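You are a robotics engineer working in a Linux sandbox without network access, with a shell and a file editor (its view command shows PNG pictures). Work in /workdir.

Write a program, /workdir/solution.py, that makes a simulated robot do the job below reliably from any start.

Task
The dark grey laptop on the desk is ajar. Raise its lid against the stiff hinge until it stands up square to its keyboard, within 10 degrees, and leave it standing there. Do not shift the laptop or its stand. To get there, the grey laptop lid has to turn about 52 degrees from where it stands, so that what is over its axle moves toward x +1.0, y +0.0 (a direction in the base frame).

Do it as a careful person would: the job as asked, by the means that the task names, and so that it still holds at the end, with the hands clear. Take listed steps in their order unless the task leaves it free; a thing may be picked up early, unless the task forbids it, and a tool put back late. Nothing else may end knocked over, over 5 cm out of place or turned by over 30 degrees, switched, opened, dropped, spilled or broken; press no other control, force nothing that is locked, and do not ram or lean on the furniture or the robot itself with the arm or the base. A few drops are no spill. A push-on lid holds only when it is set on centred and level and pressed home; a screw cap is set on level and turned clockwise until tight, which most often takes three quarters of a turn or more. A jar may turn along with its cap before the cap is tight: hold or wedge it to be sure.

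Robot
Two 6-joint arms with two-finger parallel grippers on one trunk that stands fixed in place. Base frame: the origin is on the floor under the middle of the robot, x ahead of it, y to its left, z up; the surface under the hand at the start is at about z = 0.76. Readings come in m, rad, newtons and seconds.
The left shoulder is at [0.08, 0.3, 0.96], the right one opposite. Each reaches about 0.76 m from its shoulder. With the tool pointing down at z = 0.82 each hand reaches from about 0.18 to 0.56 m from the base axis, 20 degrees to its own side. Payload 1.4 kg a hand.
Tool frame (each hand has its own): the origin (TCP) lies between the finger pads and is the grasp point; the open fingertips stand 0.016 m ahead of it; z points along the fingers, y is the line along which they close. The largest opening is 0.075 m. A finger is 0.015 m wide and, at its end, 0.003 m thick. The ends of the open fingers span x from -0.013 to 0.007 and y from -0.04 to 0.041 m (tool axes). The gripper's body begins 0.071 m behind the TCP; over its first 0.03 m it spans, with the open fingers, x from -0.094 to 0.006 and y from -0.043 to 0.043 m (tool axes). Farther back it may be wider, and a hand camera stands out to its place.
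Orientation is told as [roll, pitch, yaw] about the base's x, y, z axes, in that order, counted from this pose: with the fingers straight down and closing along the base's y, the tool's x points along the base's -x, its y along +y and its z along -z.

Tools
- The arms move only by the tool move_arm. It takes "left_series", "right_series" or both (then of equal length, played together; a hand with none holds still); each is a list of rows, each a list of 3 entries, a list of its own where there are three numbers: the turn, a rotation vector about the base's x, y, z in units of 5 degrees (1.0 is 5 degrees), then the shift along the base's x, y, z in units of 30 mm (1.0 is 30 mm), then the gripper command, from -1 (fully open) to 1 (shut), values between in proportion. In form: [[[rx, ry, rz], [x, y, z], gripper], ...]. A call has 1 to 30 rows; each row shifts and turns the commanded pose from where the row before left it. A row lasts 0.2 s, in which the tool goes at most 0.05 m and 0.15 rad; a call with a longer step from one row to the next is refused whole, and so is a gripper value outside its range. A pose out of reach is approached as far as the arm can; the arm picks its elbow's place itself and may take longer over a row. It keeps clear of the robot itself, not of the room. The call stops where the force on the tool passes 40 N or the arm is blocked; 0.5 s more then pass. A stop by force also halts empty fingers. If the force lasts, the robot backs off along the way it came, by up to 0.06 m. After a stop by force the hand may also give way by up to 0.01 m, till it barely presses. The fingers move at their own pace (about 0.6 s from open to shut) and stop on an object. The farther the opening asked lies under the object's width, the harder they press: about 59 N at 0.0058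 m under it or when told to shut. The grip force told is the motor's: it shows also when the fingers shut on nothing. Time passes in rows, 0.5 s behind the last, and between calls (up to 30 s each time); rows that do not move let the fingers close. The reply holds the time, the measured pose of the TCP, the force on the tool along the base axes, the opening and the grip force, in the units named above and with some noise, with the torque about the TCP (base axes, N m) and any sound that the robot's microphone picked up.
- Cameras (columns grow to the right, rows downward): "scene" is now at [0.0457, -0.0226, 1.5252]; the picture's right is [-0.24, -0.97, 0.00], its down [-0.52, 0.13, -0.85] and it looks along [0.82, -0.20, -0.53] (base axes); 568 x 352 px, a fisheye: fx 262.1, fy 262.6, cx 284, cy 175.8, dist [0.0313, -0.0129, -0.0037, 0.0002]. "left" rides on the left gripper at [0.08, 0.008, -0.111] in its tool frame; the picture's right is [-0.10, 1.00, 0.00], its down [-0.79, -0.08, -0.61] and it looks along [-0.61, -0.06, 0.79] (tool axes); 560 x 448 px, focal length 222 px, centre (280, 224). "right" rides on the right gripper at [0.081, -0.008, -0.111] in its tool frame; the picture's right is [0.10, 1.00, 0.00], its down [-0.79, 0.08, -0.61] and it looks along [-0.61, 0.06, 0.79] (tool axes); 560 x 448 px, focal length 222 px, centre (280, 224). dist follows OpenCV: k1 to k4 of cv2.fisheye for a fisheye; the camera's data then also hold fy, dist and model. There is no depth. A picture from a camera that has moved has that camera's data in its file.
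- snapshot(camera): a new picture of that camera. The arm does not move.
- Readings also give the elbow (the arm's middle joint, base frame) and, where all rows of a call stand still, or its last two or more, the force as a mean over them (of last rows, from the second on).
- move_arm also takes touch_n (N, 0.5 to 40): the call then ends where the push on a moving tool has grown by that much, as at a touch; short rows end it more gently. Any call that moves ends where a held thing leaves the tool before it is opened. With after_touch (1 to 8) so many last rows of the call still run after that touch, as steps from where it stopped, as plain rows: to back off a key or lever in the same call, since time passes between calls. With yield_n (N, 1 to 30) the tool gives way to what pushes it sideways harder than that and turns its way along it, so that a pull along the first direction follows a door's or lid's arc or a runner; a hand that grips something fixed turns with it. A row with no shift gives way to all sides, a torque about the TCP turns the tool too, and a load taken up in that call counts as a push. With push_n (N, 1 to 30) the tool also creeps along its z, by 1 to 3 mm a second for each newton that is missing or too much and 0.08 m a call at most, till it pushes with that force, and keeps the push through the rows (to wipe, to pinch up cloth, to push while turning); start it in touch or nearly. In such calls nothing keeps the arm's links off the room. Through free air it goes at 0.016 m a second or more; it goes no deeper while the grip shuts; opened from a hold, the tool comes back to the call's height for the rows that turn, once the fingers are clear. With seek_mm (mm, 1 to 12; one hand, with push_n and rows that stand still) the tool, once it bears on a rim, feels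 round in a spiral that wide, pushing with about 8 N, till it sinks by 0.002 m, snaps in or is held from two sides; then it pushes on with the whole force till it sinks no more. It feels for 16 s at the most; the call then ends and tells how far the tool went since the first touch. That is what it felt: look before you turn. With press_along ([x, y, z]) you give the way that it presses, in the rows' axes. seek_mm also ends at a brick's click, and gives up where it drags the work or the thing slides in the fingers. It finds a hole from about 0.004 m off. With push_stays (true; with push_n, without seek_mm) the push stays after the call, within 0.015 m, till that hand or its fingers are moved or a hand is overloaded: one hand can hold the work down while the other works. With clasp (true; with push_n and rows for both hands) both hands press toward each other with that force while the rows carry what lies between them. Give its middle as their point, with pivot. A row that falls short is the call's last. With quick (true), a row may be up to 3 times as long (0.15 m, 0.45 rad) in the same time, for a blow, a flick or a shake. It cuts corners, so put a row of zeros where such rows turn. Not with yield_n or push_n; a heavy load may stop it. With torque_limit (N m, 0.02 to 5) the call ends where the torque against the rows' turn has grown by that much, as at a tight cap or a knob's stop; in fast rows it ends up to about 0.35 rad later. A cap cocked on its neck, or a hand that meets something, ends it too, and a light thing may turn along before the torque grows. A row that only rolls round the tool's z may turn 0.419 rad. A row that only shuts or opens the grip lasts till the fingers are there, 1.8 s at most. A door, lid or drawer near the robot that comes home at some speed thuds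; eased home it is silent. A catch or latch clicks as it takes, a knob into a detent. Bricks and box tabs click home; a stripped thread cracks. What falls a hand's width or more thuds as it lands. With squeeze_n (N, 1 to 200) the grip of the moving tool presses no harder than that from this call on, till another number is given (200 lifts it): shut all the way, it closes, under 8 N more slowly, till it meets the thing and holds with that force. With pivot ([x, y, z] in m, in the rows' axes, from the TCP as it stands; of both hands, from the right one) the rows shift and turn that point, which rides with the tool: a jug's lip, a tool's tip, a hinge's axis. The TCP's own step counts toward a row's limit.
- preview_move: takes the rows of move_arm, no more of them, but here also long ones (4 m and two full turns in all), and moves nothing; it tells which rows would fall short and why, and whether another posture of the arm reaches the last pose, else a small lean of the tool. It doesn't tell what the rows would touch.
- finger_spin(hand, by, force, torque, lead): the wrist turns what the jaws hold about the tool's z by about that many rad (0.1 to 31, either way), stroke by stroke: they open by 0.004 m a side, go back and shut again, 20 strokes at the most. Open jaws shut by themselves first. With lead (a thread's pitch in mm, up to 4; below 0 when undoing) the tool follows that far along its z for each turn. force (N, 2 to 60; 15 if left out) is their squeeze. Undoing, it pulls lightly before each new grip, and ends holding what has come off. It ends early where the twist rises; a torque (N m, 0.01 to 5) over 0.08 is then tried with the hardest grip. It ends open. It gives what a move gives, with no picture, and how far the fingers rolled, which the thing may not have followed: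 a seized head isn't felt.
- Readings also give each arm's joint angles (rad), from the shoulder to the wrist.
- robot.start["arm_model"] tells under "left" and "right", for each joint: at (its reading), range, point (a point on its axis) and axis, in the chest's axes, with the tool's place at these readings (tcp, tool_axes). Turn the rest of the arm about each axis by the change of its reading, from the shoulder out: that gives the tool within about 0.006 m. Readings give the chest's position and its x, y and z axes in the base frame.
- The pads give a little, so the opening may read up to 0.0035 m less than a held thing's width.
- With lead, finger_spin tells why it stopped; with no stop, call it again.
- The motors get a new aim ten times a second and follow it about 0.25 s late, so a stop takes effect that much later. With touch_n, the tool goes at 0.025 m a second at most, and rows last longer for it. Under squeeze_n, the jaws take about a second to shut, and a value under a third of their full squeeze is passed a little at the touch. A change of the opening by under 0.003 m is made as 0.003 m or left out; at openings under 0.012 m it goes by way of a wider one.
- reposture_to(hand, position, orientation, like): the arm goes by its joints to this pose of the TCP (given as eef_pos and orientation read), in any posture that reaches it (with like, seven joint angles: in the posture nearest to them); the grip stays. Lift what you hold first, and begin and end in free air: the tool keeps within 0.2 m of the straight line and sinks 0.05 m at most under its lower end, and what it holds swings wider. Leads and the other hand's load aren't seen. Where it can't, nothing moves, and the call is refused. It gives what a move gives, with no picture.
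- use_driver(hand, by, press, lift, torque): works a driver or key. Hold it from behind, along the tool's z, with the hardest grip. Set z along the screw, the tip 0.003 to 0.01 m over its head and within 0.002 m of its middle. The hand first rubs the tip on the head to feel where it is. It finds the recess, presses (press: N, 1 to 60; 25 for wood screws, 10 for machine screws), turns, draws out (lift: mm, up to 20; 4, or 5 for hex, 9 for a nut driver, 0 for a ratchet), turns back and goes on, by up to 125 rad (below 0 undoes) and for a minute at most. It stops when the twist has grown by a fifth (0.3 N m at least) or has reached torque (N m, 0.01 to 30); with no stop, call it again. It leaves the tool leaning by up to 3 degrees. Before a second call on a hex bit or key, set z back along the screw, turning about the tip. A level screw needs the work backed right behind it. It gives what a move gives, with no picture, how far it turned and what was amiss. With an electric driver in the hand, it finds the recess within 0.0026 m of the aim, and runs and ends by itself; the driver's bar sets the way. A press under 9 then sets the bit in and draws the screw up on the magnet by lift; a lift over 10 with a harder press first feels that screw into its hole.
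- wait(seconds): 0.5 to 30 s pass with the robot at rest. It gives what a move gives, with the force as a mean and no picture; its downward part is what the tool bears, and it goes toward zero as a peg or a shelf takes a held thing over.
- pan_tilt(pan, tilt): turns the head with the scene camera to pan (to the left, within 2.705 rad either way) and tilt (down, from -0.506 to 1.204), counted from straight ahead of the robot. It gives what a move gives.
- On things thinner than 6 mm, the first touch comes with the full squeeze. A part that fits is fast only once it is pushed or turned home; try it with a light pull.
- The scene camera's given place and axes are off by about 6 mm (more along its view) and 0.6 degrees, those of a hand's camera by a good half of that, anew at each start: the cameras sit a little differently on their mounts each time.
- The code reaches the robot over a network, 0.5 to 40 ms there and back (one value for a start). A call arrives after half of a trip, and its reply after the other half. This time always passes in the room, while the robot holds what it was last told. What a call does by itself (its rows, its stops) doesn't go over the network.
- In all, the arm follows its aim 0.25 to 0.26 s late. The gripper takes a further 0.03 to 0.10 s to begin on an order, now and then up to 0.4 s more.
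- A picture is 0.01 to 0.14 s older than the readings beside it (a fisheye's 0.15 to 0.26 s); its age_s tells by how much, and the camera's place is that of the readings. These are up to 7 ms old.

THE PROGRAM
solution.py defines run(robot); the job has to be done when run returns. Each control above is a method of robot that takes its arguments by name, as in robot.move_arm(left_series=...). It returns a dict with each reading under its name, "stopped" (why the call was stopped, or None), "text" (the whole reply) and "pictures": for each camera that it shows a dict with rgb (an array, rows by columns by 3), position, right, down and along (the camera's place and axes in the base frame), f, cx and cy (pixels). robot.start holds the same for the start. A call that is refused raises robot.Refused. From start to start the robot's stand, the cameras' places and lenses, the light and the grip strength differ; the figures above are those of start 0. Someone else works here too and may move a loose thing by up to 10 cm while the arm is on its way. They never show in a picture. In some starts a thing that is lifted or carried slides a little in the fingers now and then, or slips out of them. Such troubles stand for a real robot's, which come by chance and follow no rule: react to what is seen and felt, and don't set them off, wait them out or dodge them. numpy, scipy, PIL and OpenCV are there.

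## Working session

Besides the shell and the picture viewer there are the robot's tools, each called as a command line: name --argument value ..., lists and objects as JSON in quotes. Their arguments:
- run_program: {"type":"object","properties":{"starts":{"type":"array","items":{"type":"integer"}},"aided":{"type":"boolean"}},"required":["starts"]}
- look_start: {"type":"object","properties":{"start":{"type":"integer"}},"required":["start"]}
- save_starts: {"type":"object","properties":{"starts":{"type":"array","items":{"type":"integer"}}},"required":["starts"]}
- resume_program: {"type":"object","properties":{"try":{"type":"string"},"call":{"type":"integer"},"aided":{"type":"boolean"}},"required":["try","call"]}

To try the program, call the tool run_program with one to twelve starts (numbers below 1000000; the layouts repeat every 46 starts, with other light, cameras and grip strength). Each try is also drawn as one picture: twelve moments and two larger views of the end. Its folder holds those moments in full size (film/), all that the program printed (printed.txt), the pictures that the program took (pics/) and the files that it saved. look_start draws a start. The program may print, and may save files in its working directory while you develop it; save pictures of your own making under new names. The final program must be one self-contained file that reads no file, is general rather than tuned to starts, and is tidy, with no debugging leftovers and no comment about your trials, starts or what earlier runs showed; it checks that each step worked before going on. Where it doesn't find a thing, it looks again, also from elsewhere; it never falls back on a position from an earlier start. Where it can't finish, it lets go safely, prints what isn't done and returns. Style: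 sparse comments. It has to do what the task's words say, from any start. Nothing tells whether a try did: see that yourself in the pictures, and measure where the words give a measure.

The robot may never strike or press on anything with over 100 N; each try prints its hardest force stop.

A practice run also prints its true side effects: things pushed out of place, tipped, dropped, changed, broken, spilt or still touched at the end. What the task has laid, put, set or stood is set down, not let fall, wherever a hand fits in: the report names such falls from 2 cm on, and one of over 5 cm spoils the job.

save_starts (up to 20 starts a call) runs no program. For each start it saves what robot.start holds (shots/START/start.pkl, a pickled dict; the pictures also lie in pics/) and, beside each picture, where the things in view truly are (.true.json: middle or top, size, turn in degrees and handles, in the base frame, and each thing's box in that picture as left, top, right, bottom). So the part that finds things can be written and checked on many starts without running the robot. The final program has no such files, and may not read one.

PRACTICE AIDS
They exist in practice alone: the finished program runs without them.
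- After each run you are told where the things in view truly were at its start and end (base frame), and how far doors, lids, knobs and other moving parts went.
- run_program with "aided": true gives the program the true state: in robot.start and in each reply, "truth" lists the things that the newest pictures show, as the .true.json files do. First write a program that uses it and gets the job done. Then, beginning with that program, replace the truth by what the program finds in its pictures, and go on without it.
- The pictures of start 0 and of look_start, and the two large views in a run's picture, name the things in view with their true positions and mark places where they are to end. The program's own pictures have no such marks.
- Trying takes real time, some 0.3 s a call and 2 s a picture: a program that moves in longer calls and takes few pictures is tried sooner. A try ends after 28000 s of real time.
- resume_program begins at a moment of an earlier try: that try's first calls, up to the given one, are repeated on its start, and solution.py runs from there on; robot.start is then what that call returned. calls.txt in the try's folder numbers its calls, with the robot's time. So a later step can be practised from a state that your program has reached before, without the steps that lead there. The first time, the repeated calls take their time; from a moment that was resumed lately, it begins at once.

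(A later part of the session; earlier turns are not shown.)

```bash
cd /workdir; cut -c1-260 runs/005_start1/printed.txt; ls runs/005_start1 runs/005_start1/*/; cat runs/005_start1/calls.txt | cut -c1-200
```

```text
<class 'list'>
clock: 1.2
left_eef_pos: [0.3987, 0.3006, 0.886]
left_orientation: [-0.007, -0.007, -0.002]
left_wrist_force: [0.7, 0.4, 0.3]
left_ft_torque: [-0.01, 0.04, -0.03]
left_grip_width: 0.0751
left_gripper_force: 0.1
left_joint angles: [-0.003, 0.464, 0.0, 1.625, 1.045, 1.564, -0.005]
left_elbow: [0.1982, 0.3011, 1.1959]
right_eef_pos: [0.3991, -0.3012, 0.8851]
right_orientation: [0.007, -0.009, 0.0]
right_wrist_force: [-0.3, -0.1, -0.4]
right_ft_torque: [0.0, 0.01, 0.02]
right_grip_width: 0.0751
right_gripper_force: 0.1
right_joint angles: [-0.005, 0.466, 0.0, 1.628, 1.038, 1.564, -0.005]
right_elbow: [0.1989, -0.301, 1.1957]
chest position: [0.0001, -0.0, 0.96]
chest axes: [[1.0, 0.0, 0.0], [0.0, 1.0, 0.0], [0.0, 0.0, 1.0]]
head pan, tilt: [0.0, 0.721] []
taken
{'name': 'grey laptop lid', 'centre': [0.718, -0.056, 0.898], 'handles': [[0.625, -0.053, 0.923]], 'moves': 'turns', 'axis': [0.03, 1.0, 0.0], 'pivot': [0.811, -0.059, 0.87], 'now': 38.0, 'shut_open': [0.0, 100.0]}
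right t 2.4 cmd [ 0.399  -0.301   0.9651] err [-0.0003  0.0012 -0.007 ] [-0.   0.9  0.1] F [3.8, -1.6, -0.5] None []
clock: 2.4
left_eef_pos: [0.3987, 0.3006, 0.886]
left_orientation: [-0.007, -0.007, -0.002]
left_wrist_force: [0.3, 0.9, 0.2]
left_ft_torque: [-0.03, 0.0, 0.01]
left_grip_width: 0.0751
left_gripper_force: 0.0
left_joint angles: [-0.003, 0.464, 0.0, 1.625, 1.045, 1.564, -0.005]
left_elbow: [0.1982, 0.3011, 1.1959]
right_eef_pos: [0.3987, -0.2998, 0.9581]
right_orientation: [0.007, 0.007, 0.002]
right_wrist_force: [3.8, -1.6, -0.5]
right_ft_torque: [0.01, -0.08, 0.04]
right_grip_width: 0.0751
right_gripper_force: 0.1
right_joint angles: [-0.002, 0.44, 0.0, 1.375, 1.333, 1.564, -0.003]
right_elbow: [0.192, -0.2999, 1.1991]
right joints allow a turn about the tool's z of: [2.094, -2.094]
chest position: [0.0001, -0.0, 0.96]
chest axes: [[1.0, 0.0, 0.0], [0.0, 1.0, 0.0], [0.0, 0.0, 1.0]]
head pan, tilt: [0.0, 0.721]
right t 6.6 cmd [ 0.48  -0.179  1.   ] err [0.     0.0004 0.0033] [-0.1 -0.4  0.1] F [0.2, -1.6, 5.4] None []
right t 8.1 cmd [ 0.55  -0.099  0.93 ] err [-0.0002 -0.0021  0.0008] [ 0.  -0.2  0.2] F [-3.2, -2.0, 4.9] None []
right t 9.2 cmd [ 0.55  -0.099  0.93 ] err [-0.0003 -0.0018  0.0009] [ 0.1 -0.2  0.2] F [-2.1, -1.3, 2.9] None []
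right t 10.4 cmd [ 0.55  -0.099  0.93 ] err [-0.0003 -0.0018  0.0009] [ 0.1 -0.2  0.2] F [-2.2, -2.6, 2.8] None []
right t 11.9 cmd [ 0.6207 -0.099   0.9228] err [-0.0026  0.0012  0.0047] [ 0.2 -0.8  0. ] F [-4.7, -1.8, 2.7] None []
right t 13.7 cmd [ 0.6227 -0.099   0.9379] err [-0.0029  0.0002 -0.0119] [-0.4  0.7 -0. ] F [1.3, 0.9, -2.7] None []
10 {'name': 'grey laptop lid', 'centre': [0.718, -0.056, 0.898], 'handles': [[0.625, -0.053, 0.923]], 'moves': 'turns', 'axis': [0.03, 1.0, 0.0], 'pivot': [0.811, -0.059, 0.87], 'now': 38.0, 'shut_open': [0.0, 100.0]} [([0.738, -0.057, 0.827], -92.0, 23), ([0.
right t 15.4 cmd [ 0.626  -0.099   0.9528] err [-0.003   0.0001 -0.0124] [-0.4  0.8 -0. ] F [-0.1, 0.2, -2.5] None []
15 {'name': 'grey laptop lid', 'centre': [0.718, -0.056, 0.898], 'handles': [[0.625, -0.053, 0.923]], 'moves': 'turns', 'axis': [0.03, 1.0, 0.0], 'pivot': [0.811, -0.059, 0.87], 'now': 38.0, 'shut_open': [0.0, 100.0]} [([0.738, -0.057, 0.827], -92.0, 23), ([0.
right t 17.1 cmd [ 0.6306 -0.099   0.9674] err [-0.0028  0.0008 -0.0127] [-0.4  0.8 -0. ] F [-0.7, -0.2, -3.2] None []
20 {'name': 'grey laptop lid', 'centre': [0.718, -0.056, 0.898], 'handles': [[0.625, -0.053, 0.923]], 'moves': 'turns', 'axis': [0.03, 1.0, 0.0], 'pivot': [0.811, -0.059, 0.87], 'now': 38.0, 'shut_open': [0.0, 100.0]} [([0.738, -0.057, 0.827], -92.0, 23), ([0.
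right t 18.9 cmd [ 0.6364 -0.099   0.9815] err [-0.0018  0.0007 -0.0143] [-0.5  1.1 -0. ] F [-1.0, 0.5, -1.6] None []
25 {'name': 'grey laptop lid', 'centre': [0.718, -0.056, 0.898], 'handles': [[0.625, -0.053, 0.923]], 'moves': 'turns', 'axis': [0.03, 1.0, 0.0], 'pivot': [0.811, -0.059, 0.87], 'now': 38.0, 'shut_open': [0.0, 100.0]} [([0.738, -0.057, 0.827], -92.0, 23), ([0.
right t 20.6 cmd [ 0.6434 -0.099   0.995 ] err [-0.0034  0.002  -0.0276] [-1.3  3.1  0.1] F [-2.4, 1.0, -4.1] None []
30 {'name': 'grey laptop lid', 'centre': [0.718, -0.056, 0.898], 'handles': [[0.625, -0.053, 0.923]], 'moves': 'turns', 'axis': [0.03, 1.0, 0.0], 'pivot': [0.811, -0.059, 0.87], 'now': 38.0, 'shut_open': [0.0, 100.0]} [([0.738, -0.057, 0.827], -92.0, 23), ([0.
right t 22.4 cmd [ 0.6516 -0.099   1.0079] err [-0.0041  0.0036 -0.041 ] [-2.1  5.4  0.4] F [-3.5, 0.2, -4.1] None []
35 {'name': 'grey laptop lid', 'centre': [0.718, -0.056, 0.898], 'handles': [[0.625, -0.053, 0.923]], 'moves': 'turns', 'axis': [0.03, 1.0, 0.0], 'pivot': [0.811, -0.059, 0.87], 'now': 38.0, 'shut_open': [0.0, 100.0]} [([0.738, -0.057, 0.827], -92.0, 23), ([0.
right t 24.1 cmd [ 0.6609 -0.099   1.02  ] err [-0.0076  0.0041 -0.0532] [-2.8  7.4  0.8] F [-4.8, 0.4, -4.1] None []
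40 {'name': 'grey laptop lid', 'centre': [0.718, -0.056, 0.898], 'handles': [[0.625, -0.053, 0.923]], 'moves': 'turns', 'axis': [0.03, 1.0, 0.0], 'pivot': [0.811, -0.059, 0.87], 'now': 38.0, 'shut_open': [0.0, 100.0]} [([0.739, -0.057, 0.827], -92.0, 23), ([0.
right t 25.8 cmd [ 0.6713 -0.099   1.0312] err [-0.0111  0.0038 -0.0653] [-3.7  9.9  0.9] F [-8.8, -2.2, -3.6] None []
45 {'name': 'grey laptop lid', 'centre': [0.72, -0.056, 0.898], 'handles': [[0.627, -0.054, 0.923]], 'moves': 'turns', 'axis': [0.03, 1.0, 0.0], 'pivot': [0.812, -0.059, 0.87], 'now': 38.0, 'shut_open': [0.0, 100.0]} [([0.74, -0.057, 0.827], -91.0, 23), ([0.72
right t 27.6 cmd [ 0.6825 -0.099   1.0416] err [-0.0103 -0.0015 -0.0762] [-4.3 11.5 -0. ] F [-8.8, -2.4, -5.9] None []
50 {'name': 'grey laptop lid', 'centre': [0.726, -0.06, 0.898], 'handles': [[0.633, -0.062, 0.923]], 'moves': 'turns', 'axis': [-0.02, 1.0, 0.0], 'pivot': [0.818, -0.058, 0.87], 'now': 38.0, 'shut_open': [0.0, 100.0]} [([0.746, -0.06, 0.827], -89.0, 23), ([0.7
right t 29.3 cmd [ 0.6946 -0.099   1.0509] err [-0.0107 -0.0059 -0.0858] [-4.7 12.8 -0.7] F [-9.0, -3.2, -5.3] None []
55 {'name': 'grey laptop lid', 'centre': [0.732, -0.064, 0.898], 'handles': [[0.639, -0.07, 0.923]], 'moves': 'turns', 'axis': [-0.06, 1.0, 0.0], 'pivot': [0.824, -0.058, 0.87], 'now': 38.1, 'shut_open': [0.0, 100.0]} [([0.752, -0.062, 0.827], -86.0, 23), ([0.
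right t 31.1 cmd [ 0.7075 -0.099   1.0591] err [-0.0086 -0.0104 -0.0916] [-4.8 13.5 -1.4] F [-8.9, -3.6, -6.5] None []
60 {'name': 'grey laptop lid', 'centre': [0.741, -0.065, 0.899], 'handles': [[0.649, -0.075, 0.926]], 'moves': 'turns', 'axis': [-0.11, 0.99, 0.0], 'pivot': [0.833, -0.055, 0.871], 'now': 38.2, 'shut_open': [0.0, 100.0]} [([0.76, -0.063, 0.828], -84.0, 22), ([
right t 32.8 cmd [ 0.721  -0.099   1.0661] err [-0.0067 -0.0107 -0.0959] [-4.9 14.1 -1.4] F [-9.9, -4.3, -6.7] None []
65 {'name': 'grey laptop lid', 'centre': [0.752, -0.063, 0.901], 'handles': [[0.66, -0.077, 0.929]], 'moves': 'turns', 'axis': [-0.15, 0.99, 0.0], 'pivot': [0.843, -0.05, 0.871], 'now': 38.3, 'shut_open': [0.0, 100.0]} [([0.77, -0.061, 0.829], -81.0, 22), ([0.
right t 34.1 cmd [ 0.601  -0.099   1.0661] err [-0.0034  0.0053 -0.0878] [-5.2 13.   1.6] F [9.2, 3.8, -9.6] None []
{'name': 'grey laptop lid', 'centre': [0.683, -0.07, 0.901], 'handles': [[0.592, -0.058, 0.93]], 'moves': 'turns', 'axis': [0.13, 0.99, 0.0], 'pivot': [0.774, -0.081, 0.87], 'now': 39.4, 'shut_open': [0.0, 100.0]}
runs/005_start1:
calls.txt
film
film.png
pics
printed.txt
solution.py

runs/005_start1/film/:
00_0s.png
01_1s.png
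02_7s.png
03_7s.png
04_12s.png
05_17s.png
06_22s.png
07_28s.png
08_33s.png
09_33s.png
10_34s.png
11_34s.png

runs/005_start1/pics/:
000_left.json
000_left.png
000_right.json
000_right.png
000_scene.json
000_scene.png
002_scene.json
002_scene.png
028_scene.json
028_scene.png
1 1.2 s pan_tilt
2 1.3 s snapshot
3 2.4 s move_arm
4 6.6 s move_arm
5 8.1 s move_arm
6 9.2 s move_arm
7 10.4 s move_arm
8 11.9 s move_arm
9 13.7 s move_arm
10 15.4 s move_arm
11 17.1 s move_arm
12 18.9 s move_arm
13 20.6 s move_arm
14 22.4 s move_arm
15 24.1 s move_arm
16 25.8 s move_arm
17 27.6 s move_arm
18 29.3 s move_arm
19 31.1 s move_arm
20 32.8 s move_arm
21 34.1 s move_arm
22 34.2 s snapshot
```

View /workdir/runs/005_start1/film.png

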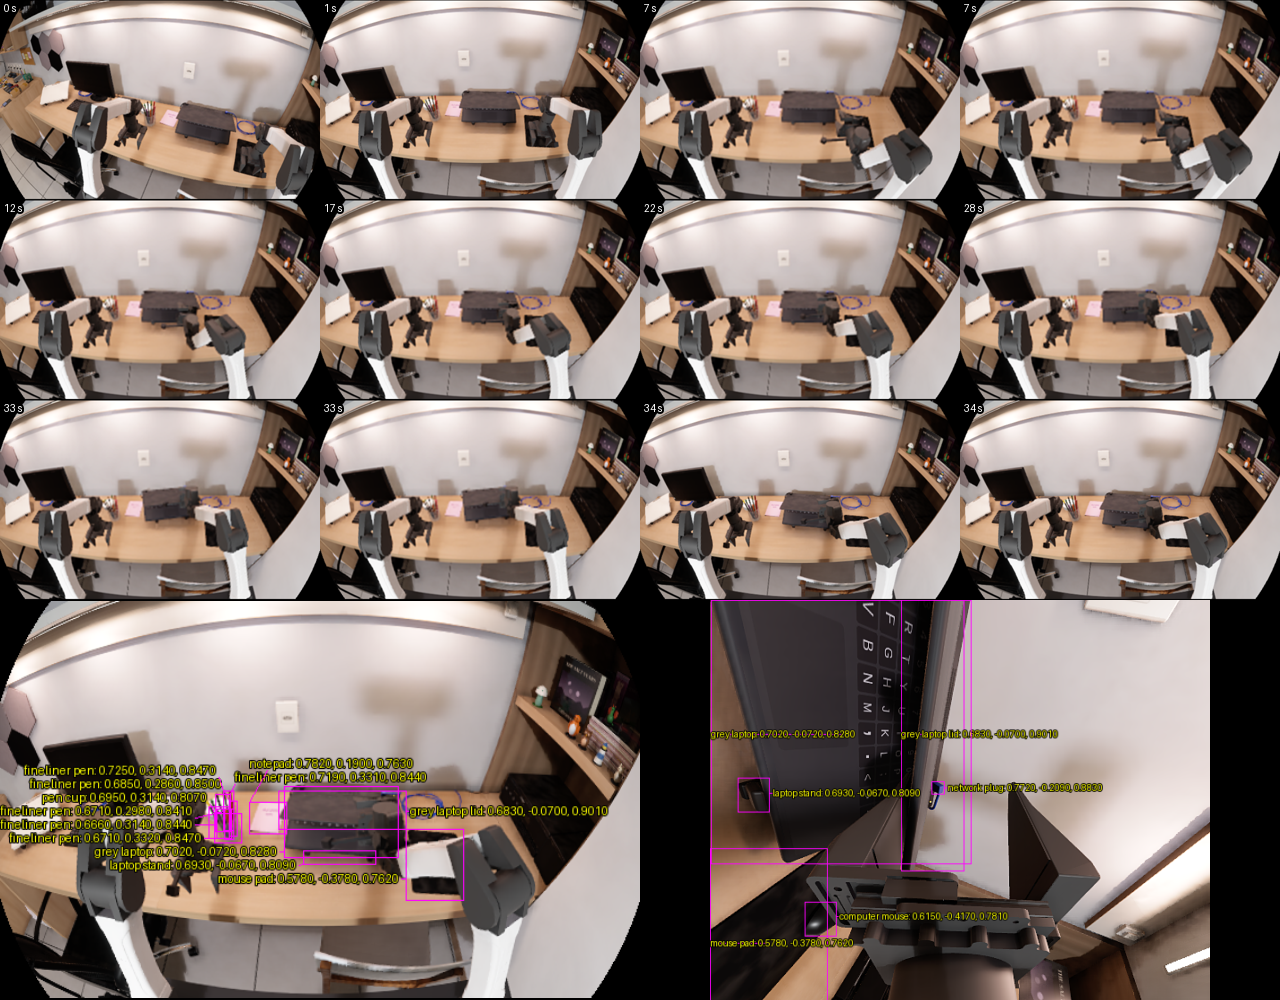

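```bash
cd /workdir; cat > dev/base.py <<'E'
import numpy as np, pickle
from scipy.spatial.transform import Rotation as Rot
np.set_printoptions(precision=4, suppress=True, linewidth=200)
DOWN = Rot.from_matrix(np.diag([-1., 1, -1]))
LOG=[]
def tool(yaw, down, roll):
    return Rot.from_euler('z', yaw, degrees=True) * Rot.from_euler('y', down - 90, degrees=True) * DOWN * Rot.from_euler('z', roll, degrees=True)
def read(r, h):
    return np.array(r[h + '_eef_pos']), Rot.from_euler('xyz', r[h + '_orientation']) * DOWN
class Arm:
    def __init__(s, robot, h):
        s.robot, s.h = robot, h
        s.p, s.R = read(robot.start, h)
        m = robot.start['arm_model'][h]
        s.idx = [i for i, a in enumerate(m['axis']) if np.linalg.norm(a) > .5]
        c = np.array(robot.start['chest position'])
        s.ax = np.array(m['axis'])[s.idx]; s.ax /= np.linalg.norm(s.ax, axis=1)[:, None]
        s.pt = np.array(m['point'])[s.idx] + c
        s.q0 = np.array(m['at'])[s.idx]; s.t0 = np.array(m['tcp']) + c; s.R0 = Rot.from_matrix(np.array(m['tool_axes']).T)
        s.g = -1; s.r = robot.start
    def q(s): return np.array(s.r[s.h + '_joint angles'])[s.idx]
    def fk(s, q):
        R = Rot.identity(); t = np.zeros(3); A = []; P = []
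        for a, p, d in zip(s.ax, s.pt, q - s.q0):
            A.append(R.apply(a)); P.append(R.apply(p) + t)
            r = Rot.from_rotvec(a * d)
            t = t + R.apply(p - r.apply(p)); R = R * r
        x = R.apply(s.t0) + t; A = np.array(A)
        return x, R * s.R0, np.vstack([np.cross(A, x - np.array(P)).T, A.T])
    def ik(s, p, R, q=None):
        q = s.q() if q is None else q.copy()
        for _ in range(60):
            x, Q, J = s.fk(q)
            e = np.r_[p - x, (R * Q.inv()).as_rotvec()]
            if np.abs(e).max() < 1e-5: break
            d = np.linalg.solve(J.T @ J + 1e-5 * np.eye(6), J.T @ e)
            q = q + d * min(1, .3 / np.abs(d).max())
        return q
    def go(s, p, R, g=None, step=0.03, turn=0.12, hold=0, tag='', **kw):
        if g is not None: s.g = g
        dp = np.array(p) - s.p; dr = (R * s.R.inv()).as_rotvec()
        n = max(1, int(np.ceil(max(np.linalg.norm(dp) / step, np.linalg.norm(dr) / turn))))
        rows = [[(dr / n / np.radians(5)).tolist(), (dp / n / 0.03).tolist(), s.g]] * n + [[[0,0,0],[0,0,0],s.g]] * hold
        r = s.r = s.robot.move_arm(**{s.h + '_series': rows}, **kw)
        s.p, s.R = np.array(p), R
        mp, mR = read(r, s.h)
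        print(tag, s.h, 't', r['clock'], 'at', mp, 'err', mp - s.p, np.degrees((mR * R.inv()).as_rotvec()).round(1), 'F', r[s.h + '_wrist_force'], r['stopped'], state(r))
        LOG.append(dict(tag=tag, h=s.h, p=s.p, R=s.R.as_matrix(), r={k: v for k, v in r.items() if k != 'pictures'}))
        pickle.dump((dict(s.robot.start, pictures=None), LOG), open('log.pkl', 'wb'))
        return r
def thing(r, n='grey laptop lid'):
    for t in r.get('truth', []):
        if t['name'] == n: return t
def state(r):
    l = thing(r)
    return (l['now'], l['pivot'], l['axis']) if l else None
E
cat dev/base.py > solution.py; cat >> solution.py <<'E'
KP = np.array([80, 80, 80, 10, 10, 10.])
def run(robot):
    robot.pan_tilt(pan=0.0, tilt=0.72)
    r = robot.snapshot(camera='scene')
    P = np.array(thing(r)['pivot'])
    H = Arm(robot, 'left')
    R = tool(-25, 30, 90)
    tip = np.array([0.66, P[1] + 0.10, 0.8015])
    p = tip - R.apply([0, 0, 0.016])
    H.go(H.p + [0, 0, 0.08], H.R, g=1)
    H.go(p + [-0.13, 0.06, 0.12], R)
    robot.snapshot(camera='left')
    H.go(p + [-0.06, 0.03, 0.04], R)
    robot.snapshot(camera='left'); robot.snapshot(camera='scene'); robot.snapshot(camera='right')
    H.go(p + [0, 0, 0.02], R, step=0.01)
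    for dz in np.arange(0.016, -0.017, -0.004):
        H.go(p + [0, 0, dz], R, hold=3, tag='down')
    robot.snapshot(camera='left'); robot.snapshot(camera='scene'); robot.snapshot(camera='right')
    q = H.q()
    x, Q, J = H.fk(q)
    for f in [3, 6, 9, 12, 15, 12, 9, 6, 3, 0]:
        F = np.array([0, 0, -f]); w = np.r_[F, np.cross(Q.apply([0, 0, 0.016]), F)]
        a, b, _ = H.fk(q + J.T @ w / KP)
        H.go(a, b, step=0.01, hold=4, tag='f%d' % f)
        if f == 15: robot.snapshot(camera='left'); robot.snapshot(camera='scene'); robot.snapshot(camera='right')
    H.go(p + [0, 0, 0.03], R, step=0.01, hold=4)
    H.go(p + [-0.12, 0.03, 0.07], R, hold=4)
    c = H.p.copy()
    for d in np.eye(3):
        for s in (1, -1):
            H.go(c + s * d * 0.04 + [0, 0, 0.03], R, hold=4, step=0.01, tag='free')
            H.go(c + [0, 0, 0.03], Rot.from_rotvec(s * d * 0.2) * R, hold=4, step=0.01, tag='free')
E
```

```text
(no output)
```

run_program --starts '[1]' --aided true

```text
start 1: the program ran to its end; ended at 75 s after 49 calls; force stops 0; side effects: none; picture: runs/006_start1/film.png
truly, at the start (base frame, m): grey laptop lid middle [0.718, -0.056, 0.898], turned to 38.0 degrees (shut 0.0, open 100.0); mouse pad middle [0.578, -0.378, 0.762], turned -98.0 degrees; computer mouse middle [0.615, -0.417, 0.781], turned -100.0 degrees; fineliner pen middle [0.666, 0.314, 0.844], turned 179.0 degrees; fineliner pen middle [0.671, 0.298, 0.841], turned -145.0 degrees; fineliner pen middle [0.671, 0.332, 0.847], turned 143.0 degrees; fineliner pen middle [0.685, 0.286, 0.85], turned -109.0 degrees; pen cup middle [0.695, 0.314, 0.807], turned -90.0 degrees; fineliner pen middle [0.719, 0.331, 0.844], turned 35.0 degrees; fineliner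 pen middle [0.725, 0.314, 0.847], turned -1.0 degrees; headset middle [0.731, 0.53, 0.781], turned -80.0 degrees; grey laptop power key middle [0.792, -0.211, 0.86], slid to -0.0 (shut 0.0, open 0.002); notepad middle [0.782, 0.19, 0.763], turned -96.0 degrees; grey laptop middle [0.738, -0.057, 0.827], turned -92.0 degrees; laptop stand middle [0.728, -0.056, 0.809], turned -92.0 degrees; round speaker middle [0.805, 0.385, 0.78], turned -90.0 degrees
truly, at the end (base frame, m): grey laptop lid middle [0.721, -0.057, 0.896], turned to 37.0 degrees (shut 0.0, open 100.0); mouse pad middle [0.578, -0.378, 0.762], turned -98.0 degrees; fineliner pen middle [0.685, 0.286, 0.85], turned -109.0 degrees; grey laptop middle [0.742, -0.058, 0.827], turned -93.0 degrees; fineliner pen middle [0.671, 0.298, 0.841], turned -145.0 degrees; computer mouse middle [0.615, -0.417, 0.781], turned -100.0 degrees; laptop stand middle [0.731, -0.057, 0.809], turned -93.0 degrees; fineliner pen middle [0.666, 0.314, 0.844], turned 179.0 degrees; fineliner pen middle [0.671, 0.332, 0.847], turned 143.0 degrees; pen cup middle [0.695, 0.314, 0.807], turned -90.0 degrees; notepad middle [0.782, 0.19, 0.763], turned -96.0 degrees; fineliner pen middle [0.725, 0.314, 0.847], turned -1.0 degrees; laptop charging plug middle [0.837, 0.085, 0.882], turned -93.0 degrees; fineliner pen middle [0.719, 0.331, 0.844], turned 35.0 degrees; round speaker middle [0.805, 0.385, 0.78], turned -90.0 degrees
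truly, parts that move: grey laptop lid turns from 0 (shut) to 100 (open) degrees: 38 at the start, 37 to 38 on the way, 37 at the end; grey laptop power key slides from 0 (shut) to 2 (open) mm: -0 at the start, -0 to -0 on the way, -0 at the end
  -0.1] F [-1.3, 0.1, 3.2] None (37.0, [0.814, -0.062, 0.87], [0.05, 1.0, 0.0])
f0 left t 43.4 at [0.6532 0.0422 0.8271] err [-0.0018 -0.0007  0.0014] [ 0.3 -0.4 -0. ] F [-3.2, 1.1, 1.1] None (37.0, [0.814, -0.062, 0.87], [0.05, 1.0, 0.0])
 left t 45.1 at [0.6454 0.0449 0.8322] err [-0.002  -0.002  -0.0073] [0.3 0.1 0.1] F [4.5, -2.1, -3.3] None (37.0, [0.814, -0.062, 0.87], [0.05, 1.0, 0.0])
 left t 47.4 at [0.5252 0.0757 0.8752] err [-0.0022 -0.0012 -0.0043] [ 0.8  0.7 -0.2] F [3.1, -1.6, -1.5] None (37.0, [0.814, -0.062, 0.87], [0.05, 1.0, 0.0])
free left t 50.0 at [0.5661 0.0757 0.9132] err [-0.0013 -0.0012  0.0037] [-0.3 -0.5  0.3] F [-3.6, 1.4, 0.7] None (37.0, [0.814, -0.062, 0.87], [0.05, 1.0, 0.0])
free left t 52.3 at [0.5291 0.0759 0.906 ] err [ 0.0017 -0.001  -0.0035] [-0.5  0.2  0.3] F [2.7, -1.9, -2.5] None (37.0, [0.814, -0.062, 0.87], [0.05, 1.0, 0.0])
free left t 54.5 at [0.4881 0.0788 0.9064] err [ 0.0007  0.0019 -0.0031] [0.8 0.5 0.3] F [2.7, -1.0, -0.8] None (37.0, [0.814, -0.062, 0.87], [0.05, 1.0, 0.0])
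free left t 56.6 at [0.5223 0.078  0.9089] err [-0.0051  0.0011 -0.0006] [ 0.7  0.  -0.2] F [-3.7, 1.5, 1.6] None (37.0, [0.814, -0.062, 0.87], [0.05, 1.0, 0.0])
free left t 58.9 at [0.5275 0.1136 0.9078] err [ 0.0001 -0.0033 -0.0017] [-0.4 -0.3 -0.3] F [2.8, -2.4, -1.8] None (37.0, [0.814, -0.062, 0.87], [0.05, 1.0, 0.0])
free left t 61.3 at [0.5259 0.0785 0.9132] err [-0.0015  0.0016  0.0037] [-0.2 -0.7 -0.1] F [-3.2, 3.3, -0.5] None (37.0, [0.814, -0.062, 0.87], [0.05, 1.0, 0.0])
free left t 63.4 at [0.5289 0.0367 0.9147] err [ 0.0015 -0.0002  0.0052] [-0.8 -0.4  0.2] F [0.9, 0.8, 1.0] None (37.0, [0.814, -0.062, 0.87], [0.05, 1.0, 0.0])
free left t 65.5 at [0.5264 0.0737 0.9141] err [-0.001  -0.0032  0.0046] [-0.3 -0.2  0.1] F [-0.2, -2.2, 1.1] None (37.0, [0.814, -0.062, 0.87], [0.05, 1.0, 0.0])
free left t 67.9 at [0.5254 0.0771 0.9409] err [-0.002   0.0002 -0.0086] [ 0.9  0.6 -0.1] F [-0.1, -1.0, -2.4] None (37.0, [0.814, -0.062, 0.87], [0.05, 1.0, 0.0])
free left t 70.2 at [0.5253 0.0799 0.9086] err [-0.0021  0.003  -0.0009] [ 0.3  0.4 -0.5] F [-1.6, 2.5, 0.8] None (37.0, [0.814, -0.062, 0.87], [0.05, 1.0, 0.0])
free left t 72.6 at [0.5281 0.0746 0.8738] err [ 0.0007 -0.0023  0.0043] [-0.4 -0.4  0.2] F [0.4, -1.1, 0.9] None (37.0, [0.814, -0.062, 0.87], [0.05, 1.0, 0.0])
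free left t 74.9 at [0.5262 0.0746 0.9051] err [-0.0012 -0.0023 -0.0044] [0.1 0.1 0.2] F [0.7, -0.7, -1.6] None (37.0, [0.814, -0.062, 0.87], [0.05, 1.0, 0.0])
```

```bash
cd /workdir; cut -c1-220 runs/006_start1/printed.txt | head -26; ls runs/006_start1/pics/*.png; cat > dev/mont.py <<'E'
import sys,cv2,numpy as np
out=sys.argv[1]; n=int(sys.argv[2]); fs=sys.argv[3:]
ims=[]
for f in fs:
    im=cv2.imread(f); c=np.zeros((448,568,3),np.uint8); im=im[:448,:568]; c[:im.shape[0],:im.shape[1]]=im
    cv2.putText(c,'/'.join(f.split('/')[-3:]),(5,440),0,0.5,(0,255,255),1); ims.append(c)
while len(ims)%n: ims.append(ims[0]*0)
cv2.imwrite(out,np.vstack([np.hstack(ims[i:i+n]) for i in range(0,len(ims),n)]))
E
python3 dev/mont.py pics/a.png 3 $(ls runs/006_start1/pics/*.png | tail -9)
cat > dev/ident.py <<'E'
import sys,pickle,types,numpy as np
sys.path.insert(0,'/workdir/dev')
from base import *
S,L=pickle.load(open(sys.argv[1],'rb'))
h=sys.argv[2]
A=Arm(types.SimpleNamespace(start=S),h)
D=[];T=[]
for l in L:
    if l['h']!=h: continue
    A.r=r=l['r']; q=A.q(); x,Q,J=A.fk(q); mp,mR=read(r,h)
    qc=A.ik(l['p'],Rot.from_matrix(l['R']))
    tau=-J.T@np.r_[r[h+'_wrist_force'],r[h+'_ft_torque']]
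    print(l['tag'].ljust(5),(1e3*(x-mp)).round(1),np.degrees((Q*mR.inv()).as_rotvec()).round(2),(qc-q).round(3),tau.round(2))
    D.append(qc-q);T.append(tau)
D=np.array(D);T=np.array(T)
for j in range(6):
    k=np.polyfit(D[:,j],T[:,j],1); print(j,k,np.std(T[:,j]-np.polyval(k,D[:,j])))
E
python3 dev/ident.py runs/006_start1/log.pkl left
```

```text
 left t 2.4 at [0.3984 0.3022 0.9601] err [-0.0003  0.0018 -0.0058] [0.  0.8 0.1] F [-3.9, -0.9, -3.0] None (38.0, [0.811, -0.059, 0.87], [0.03, 1.0, 0.0])
 left t 6.9 at [0.5155 0.108  0.9356] err [-0.0019  0.0011  0.0061] [-0.3 -0.4  0.5] F [1.5, -1.4, 1.6] None (38.0, [0.811, -0.059, 0.87], [0.03, 1.0, 0.0])
 left t 8.2 at [0.5843 0.0749 0.8519] err [-0.0031 -0.002   0.0024] [0.  0.  0.4] F [-6.0, 2.5, 3.1] None (38.0, [0.811, -0.059, 0.87], [0.03, 1.0, 0.0])
 left t 10.3 at [0.6458 0.0463 0.8347] err [-0.0016 -0.0006  0.0052] [-0.5 -0.8  0.4] F [-6.4, 3.3, 2.4] None (38.0, [0.811, -0.059, 0.87], [0.03, 1.0, 0.0])
down left t 11.6 at [0.6458 0.0464 0.8295] err [-0.0016 -0.0005  0.004 ] [-0.4 -0.5  0.4] F [-5.3, 1.4, 1.8] None (38.0, [0.811, -0.059, 0.87], [0.03, 1.0, 0.0])
down left t 13.0 at [0.6454 0.0457 0.8258] err [-0.002  -0.0012  0.0043] [-0.3 -0.4  0.4] F [-3.8, 1.5, 1.6] None (38.0, [0.81, -0.059, 0.87], [0.03, 1.0, 0.0])
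down left t 14.3 at [0.6457 0.0452 0.8255] err [-0.0017 -0.0017  0.008 ] [-0.4 -0.5  0.4] F [-6.4, 3.7, 4.2] None (37.9, [0.81, -0.059, 0.87], [0.04, 1.0, 0.0])
down left t 15.6 at [0.647  0.0447 0.8257] err [-0.0004 -0.0022  0.0122] [-0.4 -0.9  0.4] F [-5.6, 3.2, 4.2] None (37.9, [0.81, -0.059, 0.87], [0.04, 1.0, 0.0])
down left t 17.0 at [0.6485 0.0443 0.8264] err [ 0.0011 -0.0026  0.0169] [-0.6 -1.5  0.5] F [-3.9, 2.5, 3.5] None (37.8, [0.811, -0.06, 0.87], [0.04, 1.0, 0.0])
down left t 18.3 at [0.6494 0.0438 0.8261] err [ 0.002  -0.0031  0.0206] [-0.8 -2.   0.7] F [-7.7, 3.3, 4.7] None (37.8, [0.811, -0.06, 0.87], [0.04, 1.0, 0.0])
down left t 19.6 at [0.6515 0.0435 0.826 ] err [ 0.0041 -0.0034  0.0245] [-1.  -2.8  0.7] F [-7.8, 4.1, 5.2] None (37.7, [0.812, -0.06, 0.87], [0.04, 1.0, 0.0])
down left t 21.0 at [0.6529 0.0432 0.826 ] err [ 0.0055 -0.0037  0.0285] [-1.1 -3.3  0.8] F [-6.7, 3.0, 6.9] None (37.6, [0.813, -0.061, 0.87], [0.05, 1.0, 0.0])
down left t 22.3 at [0.6546 0.0424 0.8256] err [ 0.0072 -0.0045  0.0321] [-1.3 -4.   1. ] F [-8.4, 2.6, 6.1] None (37.6, [0.814, -0.062, 0.87], [0.05, 1.0, 0.0])
f3 left t 24.0 at [0.6543 0.042  0.8258] err [ 0.0139 -0.0074  0.0358] [-2.1 -5.7  0. ] F [-0.2, -1.1, 3.9] None (37.5, [0.814, -0.062, 0.87], [0.05, 1.0, 0.0])
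f6 left t 26.1 at [0.6532 0.0422 0.8239] err [ 0.0299 -0.015   0.0679] [ -4.5 -11.5  -0.2] F [2.7, -2.4, 4.3] None (37.5, [0.814, -0.062, 0.87], [0.05, 1.0, 0.0])
f9 left t 28.3 at [0.6514 0.0415 0.8208] err [ 0.0476 -0.0248  0.0969] [ -6.7 -17.   -0.5] F [4.0, -2.0, 7.8] None (37.4, [0.814, -0.062, 0.87], [0.05, 1.0, 0.0])
f12 left t 30.4 at [0.6503 0.0409 0.8186] err [ 0.0682 -0.0356  0.1245] [ -8.7 -22.4  -0.9] F [1.1, -0.8, 10.9] None (37.3, [0.814, -0.062, 0.87], [0.05, 1.0, 0.0])
f15 left t 32.5 at [0.6491 0.0408 0.8155] err [ 0.0907 -0.0471  0.1488] [-10.4 -27.3  -1.2] F [1.3, -1.2, 13.9] None (37.3, [0.814, -0.062, 0.87], [0.05, 1.0, 0.0])
f12 left t 34.8 at [0.6502 0.0414 0.8183] err [ 0.0681 -0.0351  0.1242] [ -8.4 -22.1  -1.1] F [-2.0, -0.1, 11.4] None (37.2, [0.814, -0.062, 0.87], [0.05, 1.0, 0.0])
f9 left t 36.9 at [0.6509 0.0417 0.8204] err [ 0.0471 -0.0246  0.0965] [ -6.2 -16.7  -0.7] F [-0.6, 0.2, 8.2] None (37.2, [0.814, -0.062, 0.87], [0.05, 1.0, 0.0])
f6 left t 39.1 at [0.6523 0.0425 0.8234] err [ 0.029  -0.0147  0.0674] [ -4.1 -11.5  -0.4] F [-3.4, 0.6, 5.8] None (37.1, [0.814, -0.062, 0.87], [0.05, 1.0, 0.0])
f3 left t 41.2 at [0.6525 0.0418 0.8251] err [ 0.0121 -0.0076  0.0351] [-2.  -6.  -0.1] F [-1.3, 0.1, 3.2] None (37.0, [0.814, -0.062, 0.87], [0.05, 1.0, 0.0])
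f0 left t 43.4 at [0.6532 0.0422 0.8271] err [-0.0018 -0.0007  0.0014] [ 0.3 -0.4 -0. ] F [-3.2, 1.1, 1.1] None (37.0, [0.814, -0.062, 0.87], [0.05, 1.0, 0.0])
 left t 45.1 at [0.6454 0.0449 0.8322] err [-0.002  -0.002  -0.0073] [0.3 0.1 0.1] F [4.5, -2.1, -3.3] None (37.0, [0.814, -0.062, 0.87], [0.05, 1.0, 0.0])
 left t 47.4 at [0.5252 0.0757 0.8752] err [-0.0022 -0.0012 -0.0043] [ 0.8  0.7 -0.2] F [3.1, -1.6, -1.5] None (37.0, [0.814, -0.062, 0.87], [0.05, 1.0, 0.0])
free left t 50.0 at [0.5661 0.0757 0.9132] err [-0.0013 -0.0012  0.0037] [-0.3 -0.5  0.3] F [-3.6, 1.4, 0.7] None (37.0, [0.814, -0.062, 0.87], [0.05, 1.0, 0.0])
runs/006_start1/pics/000_left.png
runs/006_start1/pics/000_right.png
runs/006_start1/pics/000_scene.png
runs/006_start1/pics/002_scene.png
runs/006_start1/pics/006_left.png
runs/006_start1/pics/008_left.png
runs/006_start1/pics/009_scene.png
runs/006_start1/pics/010_right.png
runs/006_start1/pics/023_left.png
runs/006_start1/pics/024_scene.png
runs/006_start1/pics/025_right.png
runs/006_start1/pics/032_left.png
runs/006_start1/pics/033_scene.png
runs/006_start1/pics/034_right.png
      [-0.1 -0.  -0.1] [ 0.01 -0.03  0.11] [ 0.005 -0.012 -0.009  0.007 -0.     0.001] [-0.3  -0.9  -1.51 -0.75  0.15 -0.04]
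      [-0.3 -0.1 -0.6] [0.06 0.1  0.02] [-0.004  0.02  -0.006 -0.008 -0.01  -0.007] [-0.28  0.68  1.08  0.45  0.09  0.05]
      [-0.  -0.3 -0.3] [-0.05  0.05 -0.03] [-0.01   0.01  -0.006 -0.004 -0.014 -0.009] [-0.02  0.93 -0.9  -0.21 -0.27 -0.06]
      [ 0.3  0.8 -0.1] [-0.02 -0.01  0.01] [-0.003  0.013 -0.018  0.021 -0.008 -0.006] [ 0.36  0.69 -0.93 -0.23 -0.42 -0.1 ]
down  [-0.  -0.2  0.1] [ 0.07  0.01 -0.  ] [-0.005  0.011 -0.013  0.012 -0.01  -0.006] [-0.49  0.43 -0.76 -0.24 -0.1  -0.11]
down  [-0.1  0.7 -0.7] [ 0.13  0.11 -0.  ] [-0.005  0.012 -0.013  0.006 -0.01  -0.006] [-0.06  0.42 -0.53 -0.17 -0.16 -0.07]
down  [-0.5 -0.2 -0.4] [ 0.1   0.06 -0.12] [-0.007  0.021 -0.014  0.002 -0.01  -0.006] [ 0.52  1.49 -0.52 -0.11 -0.46 -0.03]
down  [-0.  -0.3  0.4] [-0.03 -0.01 -0.02] [-0.007  0.026 -0.01   0.002 -0.012 -0.006] [ 0.47  1.63 -0.24  0.02 -0.43 -0.02]
down  [ 0.3 -0.3  0.2] [-0.13 -0.03  0.02] [-0.007  0.03  -0.007  0.006 -0.015 -0.006] [ 0.54  1.45  0.    0.09 -0.42  0.  ]
down  [ 0.4  0.4 -0.2] [-0.07 -0.07  0.05] [-0.007  0.033 -0.009  0.014 -0.019 -0.006] [ 0.02  1.74 -0.5  -0.   -0.43 -0.01]
down  [ 0.1 -0.1 -0.2] [-0.03 -0.02 -0.  ] [-0.007  0.035 -0.006  0.022 -0.02  -0.002] [ 0.45  1.98 -0.43  0.06 -0.56 -0.01]
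down  [ 0.   0.3 -0.7] [0.07 0.05 0.04] [-0.007  0.039 -0.004  0.023 -0.024 -0.   ] [ 0.1   3.28  0.71  0.63 -0.46  0.07]
down  [0.4 0.5 0.1] [-0.05 -0.08  0.  ] [-0.007  0.04  -0.002  0.036 -0.027  0.001] [-0.56  2.59  0.03  0.33 -0.33  0.02]
f3    [0.3 0.  0.7] [-0.06 -0.09  0.02] [-0.002  0.026  0.016  0.066 -0.009  0.011] [-0.63  2.4   1.57  0.77  0.    0.17]
f6    [ 0.4 -0.2  0.8] [ 0.02 -0.11  0.01] [-0.002  0.048  0.024  0.145 -0.014  0.024] [-0.71  3.25  2.77  1.37  0.15  0.3 ]
f9    [ 0.3  0.4 -0.2] [ 0.11 -0.02  0.1 ] [-0.003  0.068  0.035  0.215 -0.019  0.035] [-0.12  5.65  4.5   2.29 -0.05  0.44]
f12   [ 0.1 -0.5  0. ] [-0.01  0.04 -0.08] [-0.005  0.091  0.05   0.277 -0.023  0.048] [-0.21  7.21  4.93  2.69 -0.18  0.51]
f15   [ 0.1 -0.4 -0. ] [-0.02 -0.1   0.01] [-0.007  0.113  0.071  0.327 -0.034  0.059] [-0.34  8.98  6.07  3.2  -0.26  0.62]
f12   [ 0.   0.4 -1. ] [ 0.12  0.11 -0.06] [-0.003  0.092  0.051  0.265 -0.022  0.054] [-0.61  7.04  4.24  2.42 -0.19  0.46]
f9    [0.2 0.2 0.2] [ 0.06  0.   -0.01] [-0.003  0.072  0.035  0.202 -0.017  0.042] [-0.08  5.11  3.18  1.76 -0.21  0.38]
f6    [ 0.4 -0.4  0.8] [-0.07 -0.13 -0.04] [-0.002  0.05   0.019  0.145 -0.012  0.031] [-0.52  3.24  1.49  0.96 -0.15  0.22]
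f3    [0.4 0.8 0.3] [ 0.07 -0.08  0.06] [-0.003  0.027  0.004  0.079 -0.011  0.018] [-0.35  1.86  0.97  0.58 -0.01  0.17]
f0    [ 0.1  0.7 -0.2] [-0.05  0.03  0.1 ] [-0.003  0.005 -0.012  0.012 -0.007  0.004] [-0.21  0.27 -0.44 -0.08 -0.07 -0.  ]
      [ 0.  -0.4  0.6] [-0.03 -0.07 -0.04] [-0.007 -0.015 -0.001  0.013 -0.008 -0.   ] [-0.06 -1.36  0.11 -0.03  0.25 -0.03]
      [ 0.1  0.4 -0.5] [0.04 0.07 0.11] [-0.005 -0.006  0.003 -0.016 -0.005  0.002] [-0.1  -0.52  0.47  0.05  0.24  0.04]
free  [ 0.2 -0.2  0.7] [-0.08 -0.16  0.05] [-0.006  0.009 -0.005  0.009 -0.01  -0.007] [-0.08  0.26 -0.71 -0.25 -0.12 -0.09]
free  [-0.1  0.3  0.5] [-0.02 -0.01  0.03] [ 0.001 -0.012  0.007  0.005  0.001 -0.012] [-0.3  -1.01  0.06  0.01  0.36 -0.02]
free  [-0.2 -0.1 -0.4] [ 0.08 -0.01  0.01] [ 0.001 -0.007  0.006 -0.014 -0.007  0.004] [ 0.15 -0.31  0.45  0.09  0.07  0.1 ]
free  [-0.2  0.  -0.3] [-0.03 -0.02 -0.01] [-0.005  0.013 -0.022  0.003 -0.004  0.008] [-0.15  0.5  -0.63 -0.17 -0.09  0.03]
free  [ 0.1  0.3 -0.6] [0.03 0.   0.05] [-0.005 -0.012 -0.002  0.02   0.001 -0.003] [-0.61 -0.6   0.46  0.13  0.38 -0.04]
free  [ 0.3  0.2 -0.6] [ 0.05 -0.03  0.03] [ 0.001  0.015 -0.019  0.018 -0.001  0.005] [ 0.82 -0.35 -1.39 -0.68 -0.38 -0.08]
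free  [-0.4 -0.  -0.8] [ 0.14  0.12 -0.04] [ 0.002  0.008  0.003 -0.001  0.002 -0.005] [ 0.6   0.45  0.38  0.15 -0.17  0.03]
free  [ 0.  -0.1  0.3] [ 0.05 -0.11 -0.06] [-0.009  0.011  0.004 -0.009 -0.009 -0.005] [-1.01  0.54  0.65  0.27  0.3   0.03]
free  [0.2 0.1 0.3] [ 0.01 -0.1  -0.04] [-0.003 -0.013 -0.01   0.007 -0.005  0.007] [-0.46 -1.09 -0.77 -0.34  0.21 -0.08]
free  [ 0.1 -0.5  0.1] [ 0.05 -0.05  0.03] [ 0.004  0.01  -0.013 -0.003  0.009  0.007] [ 0.78  0.13 -0.62 -0.31 -0.39  0.04]
free  [-0.1 -0.2 -0.1] [-0.05  0.06 -0.03] [-0.005  0.006  0.006 -0.004 -0.005 -0.007] [-0.38  0.5   0.59  0.26  0.1   0.04]
free  [ 0.4 -0.1  0.7] [ 0.04 -0.13 -0.  ] [-0.008 -0.012 -0.001  0.012 -0.011 -0.004] [-0.14 -0.7  -0.31 -0.18  0.07 -0.06]
0 [23.6499 -0.0135] 0.4233601545284739
1 [77.8448 -0.2568] 0.41041481899286714
2 [83.3087  0.3443] 0.49849587811664087
3 [ 9.7831 -0.1053] 0.2935554532433069
4 [12.1465  0.0247] 0.23226034804465792
5 [9.3133 0.0132] 0.0635182395668983
```

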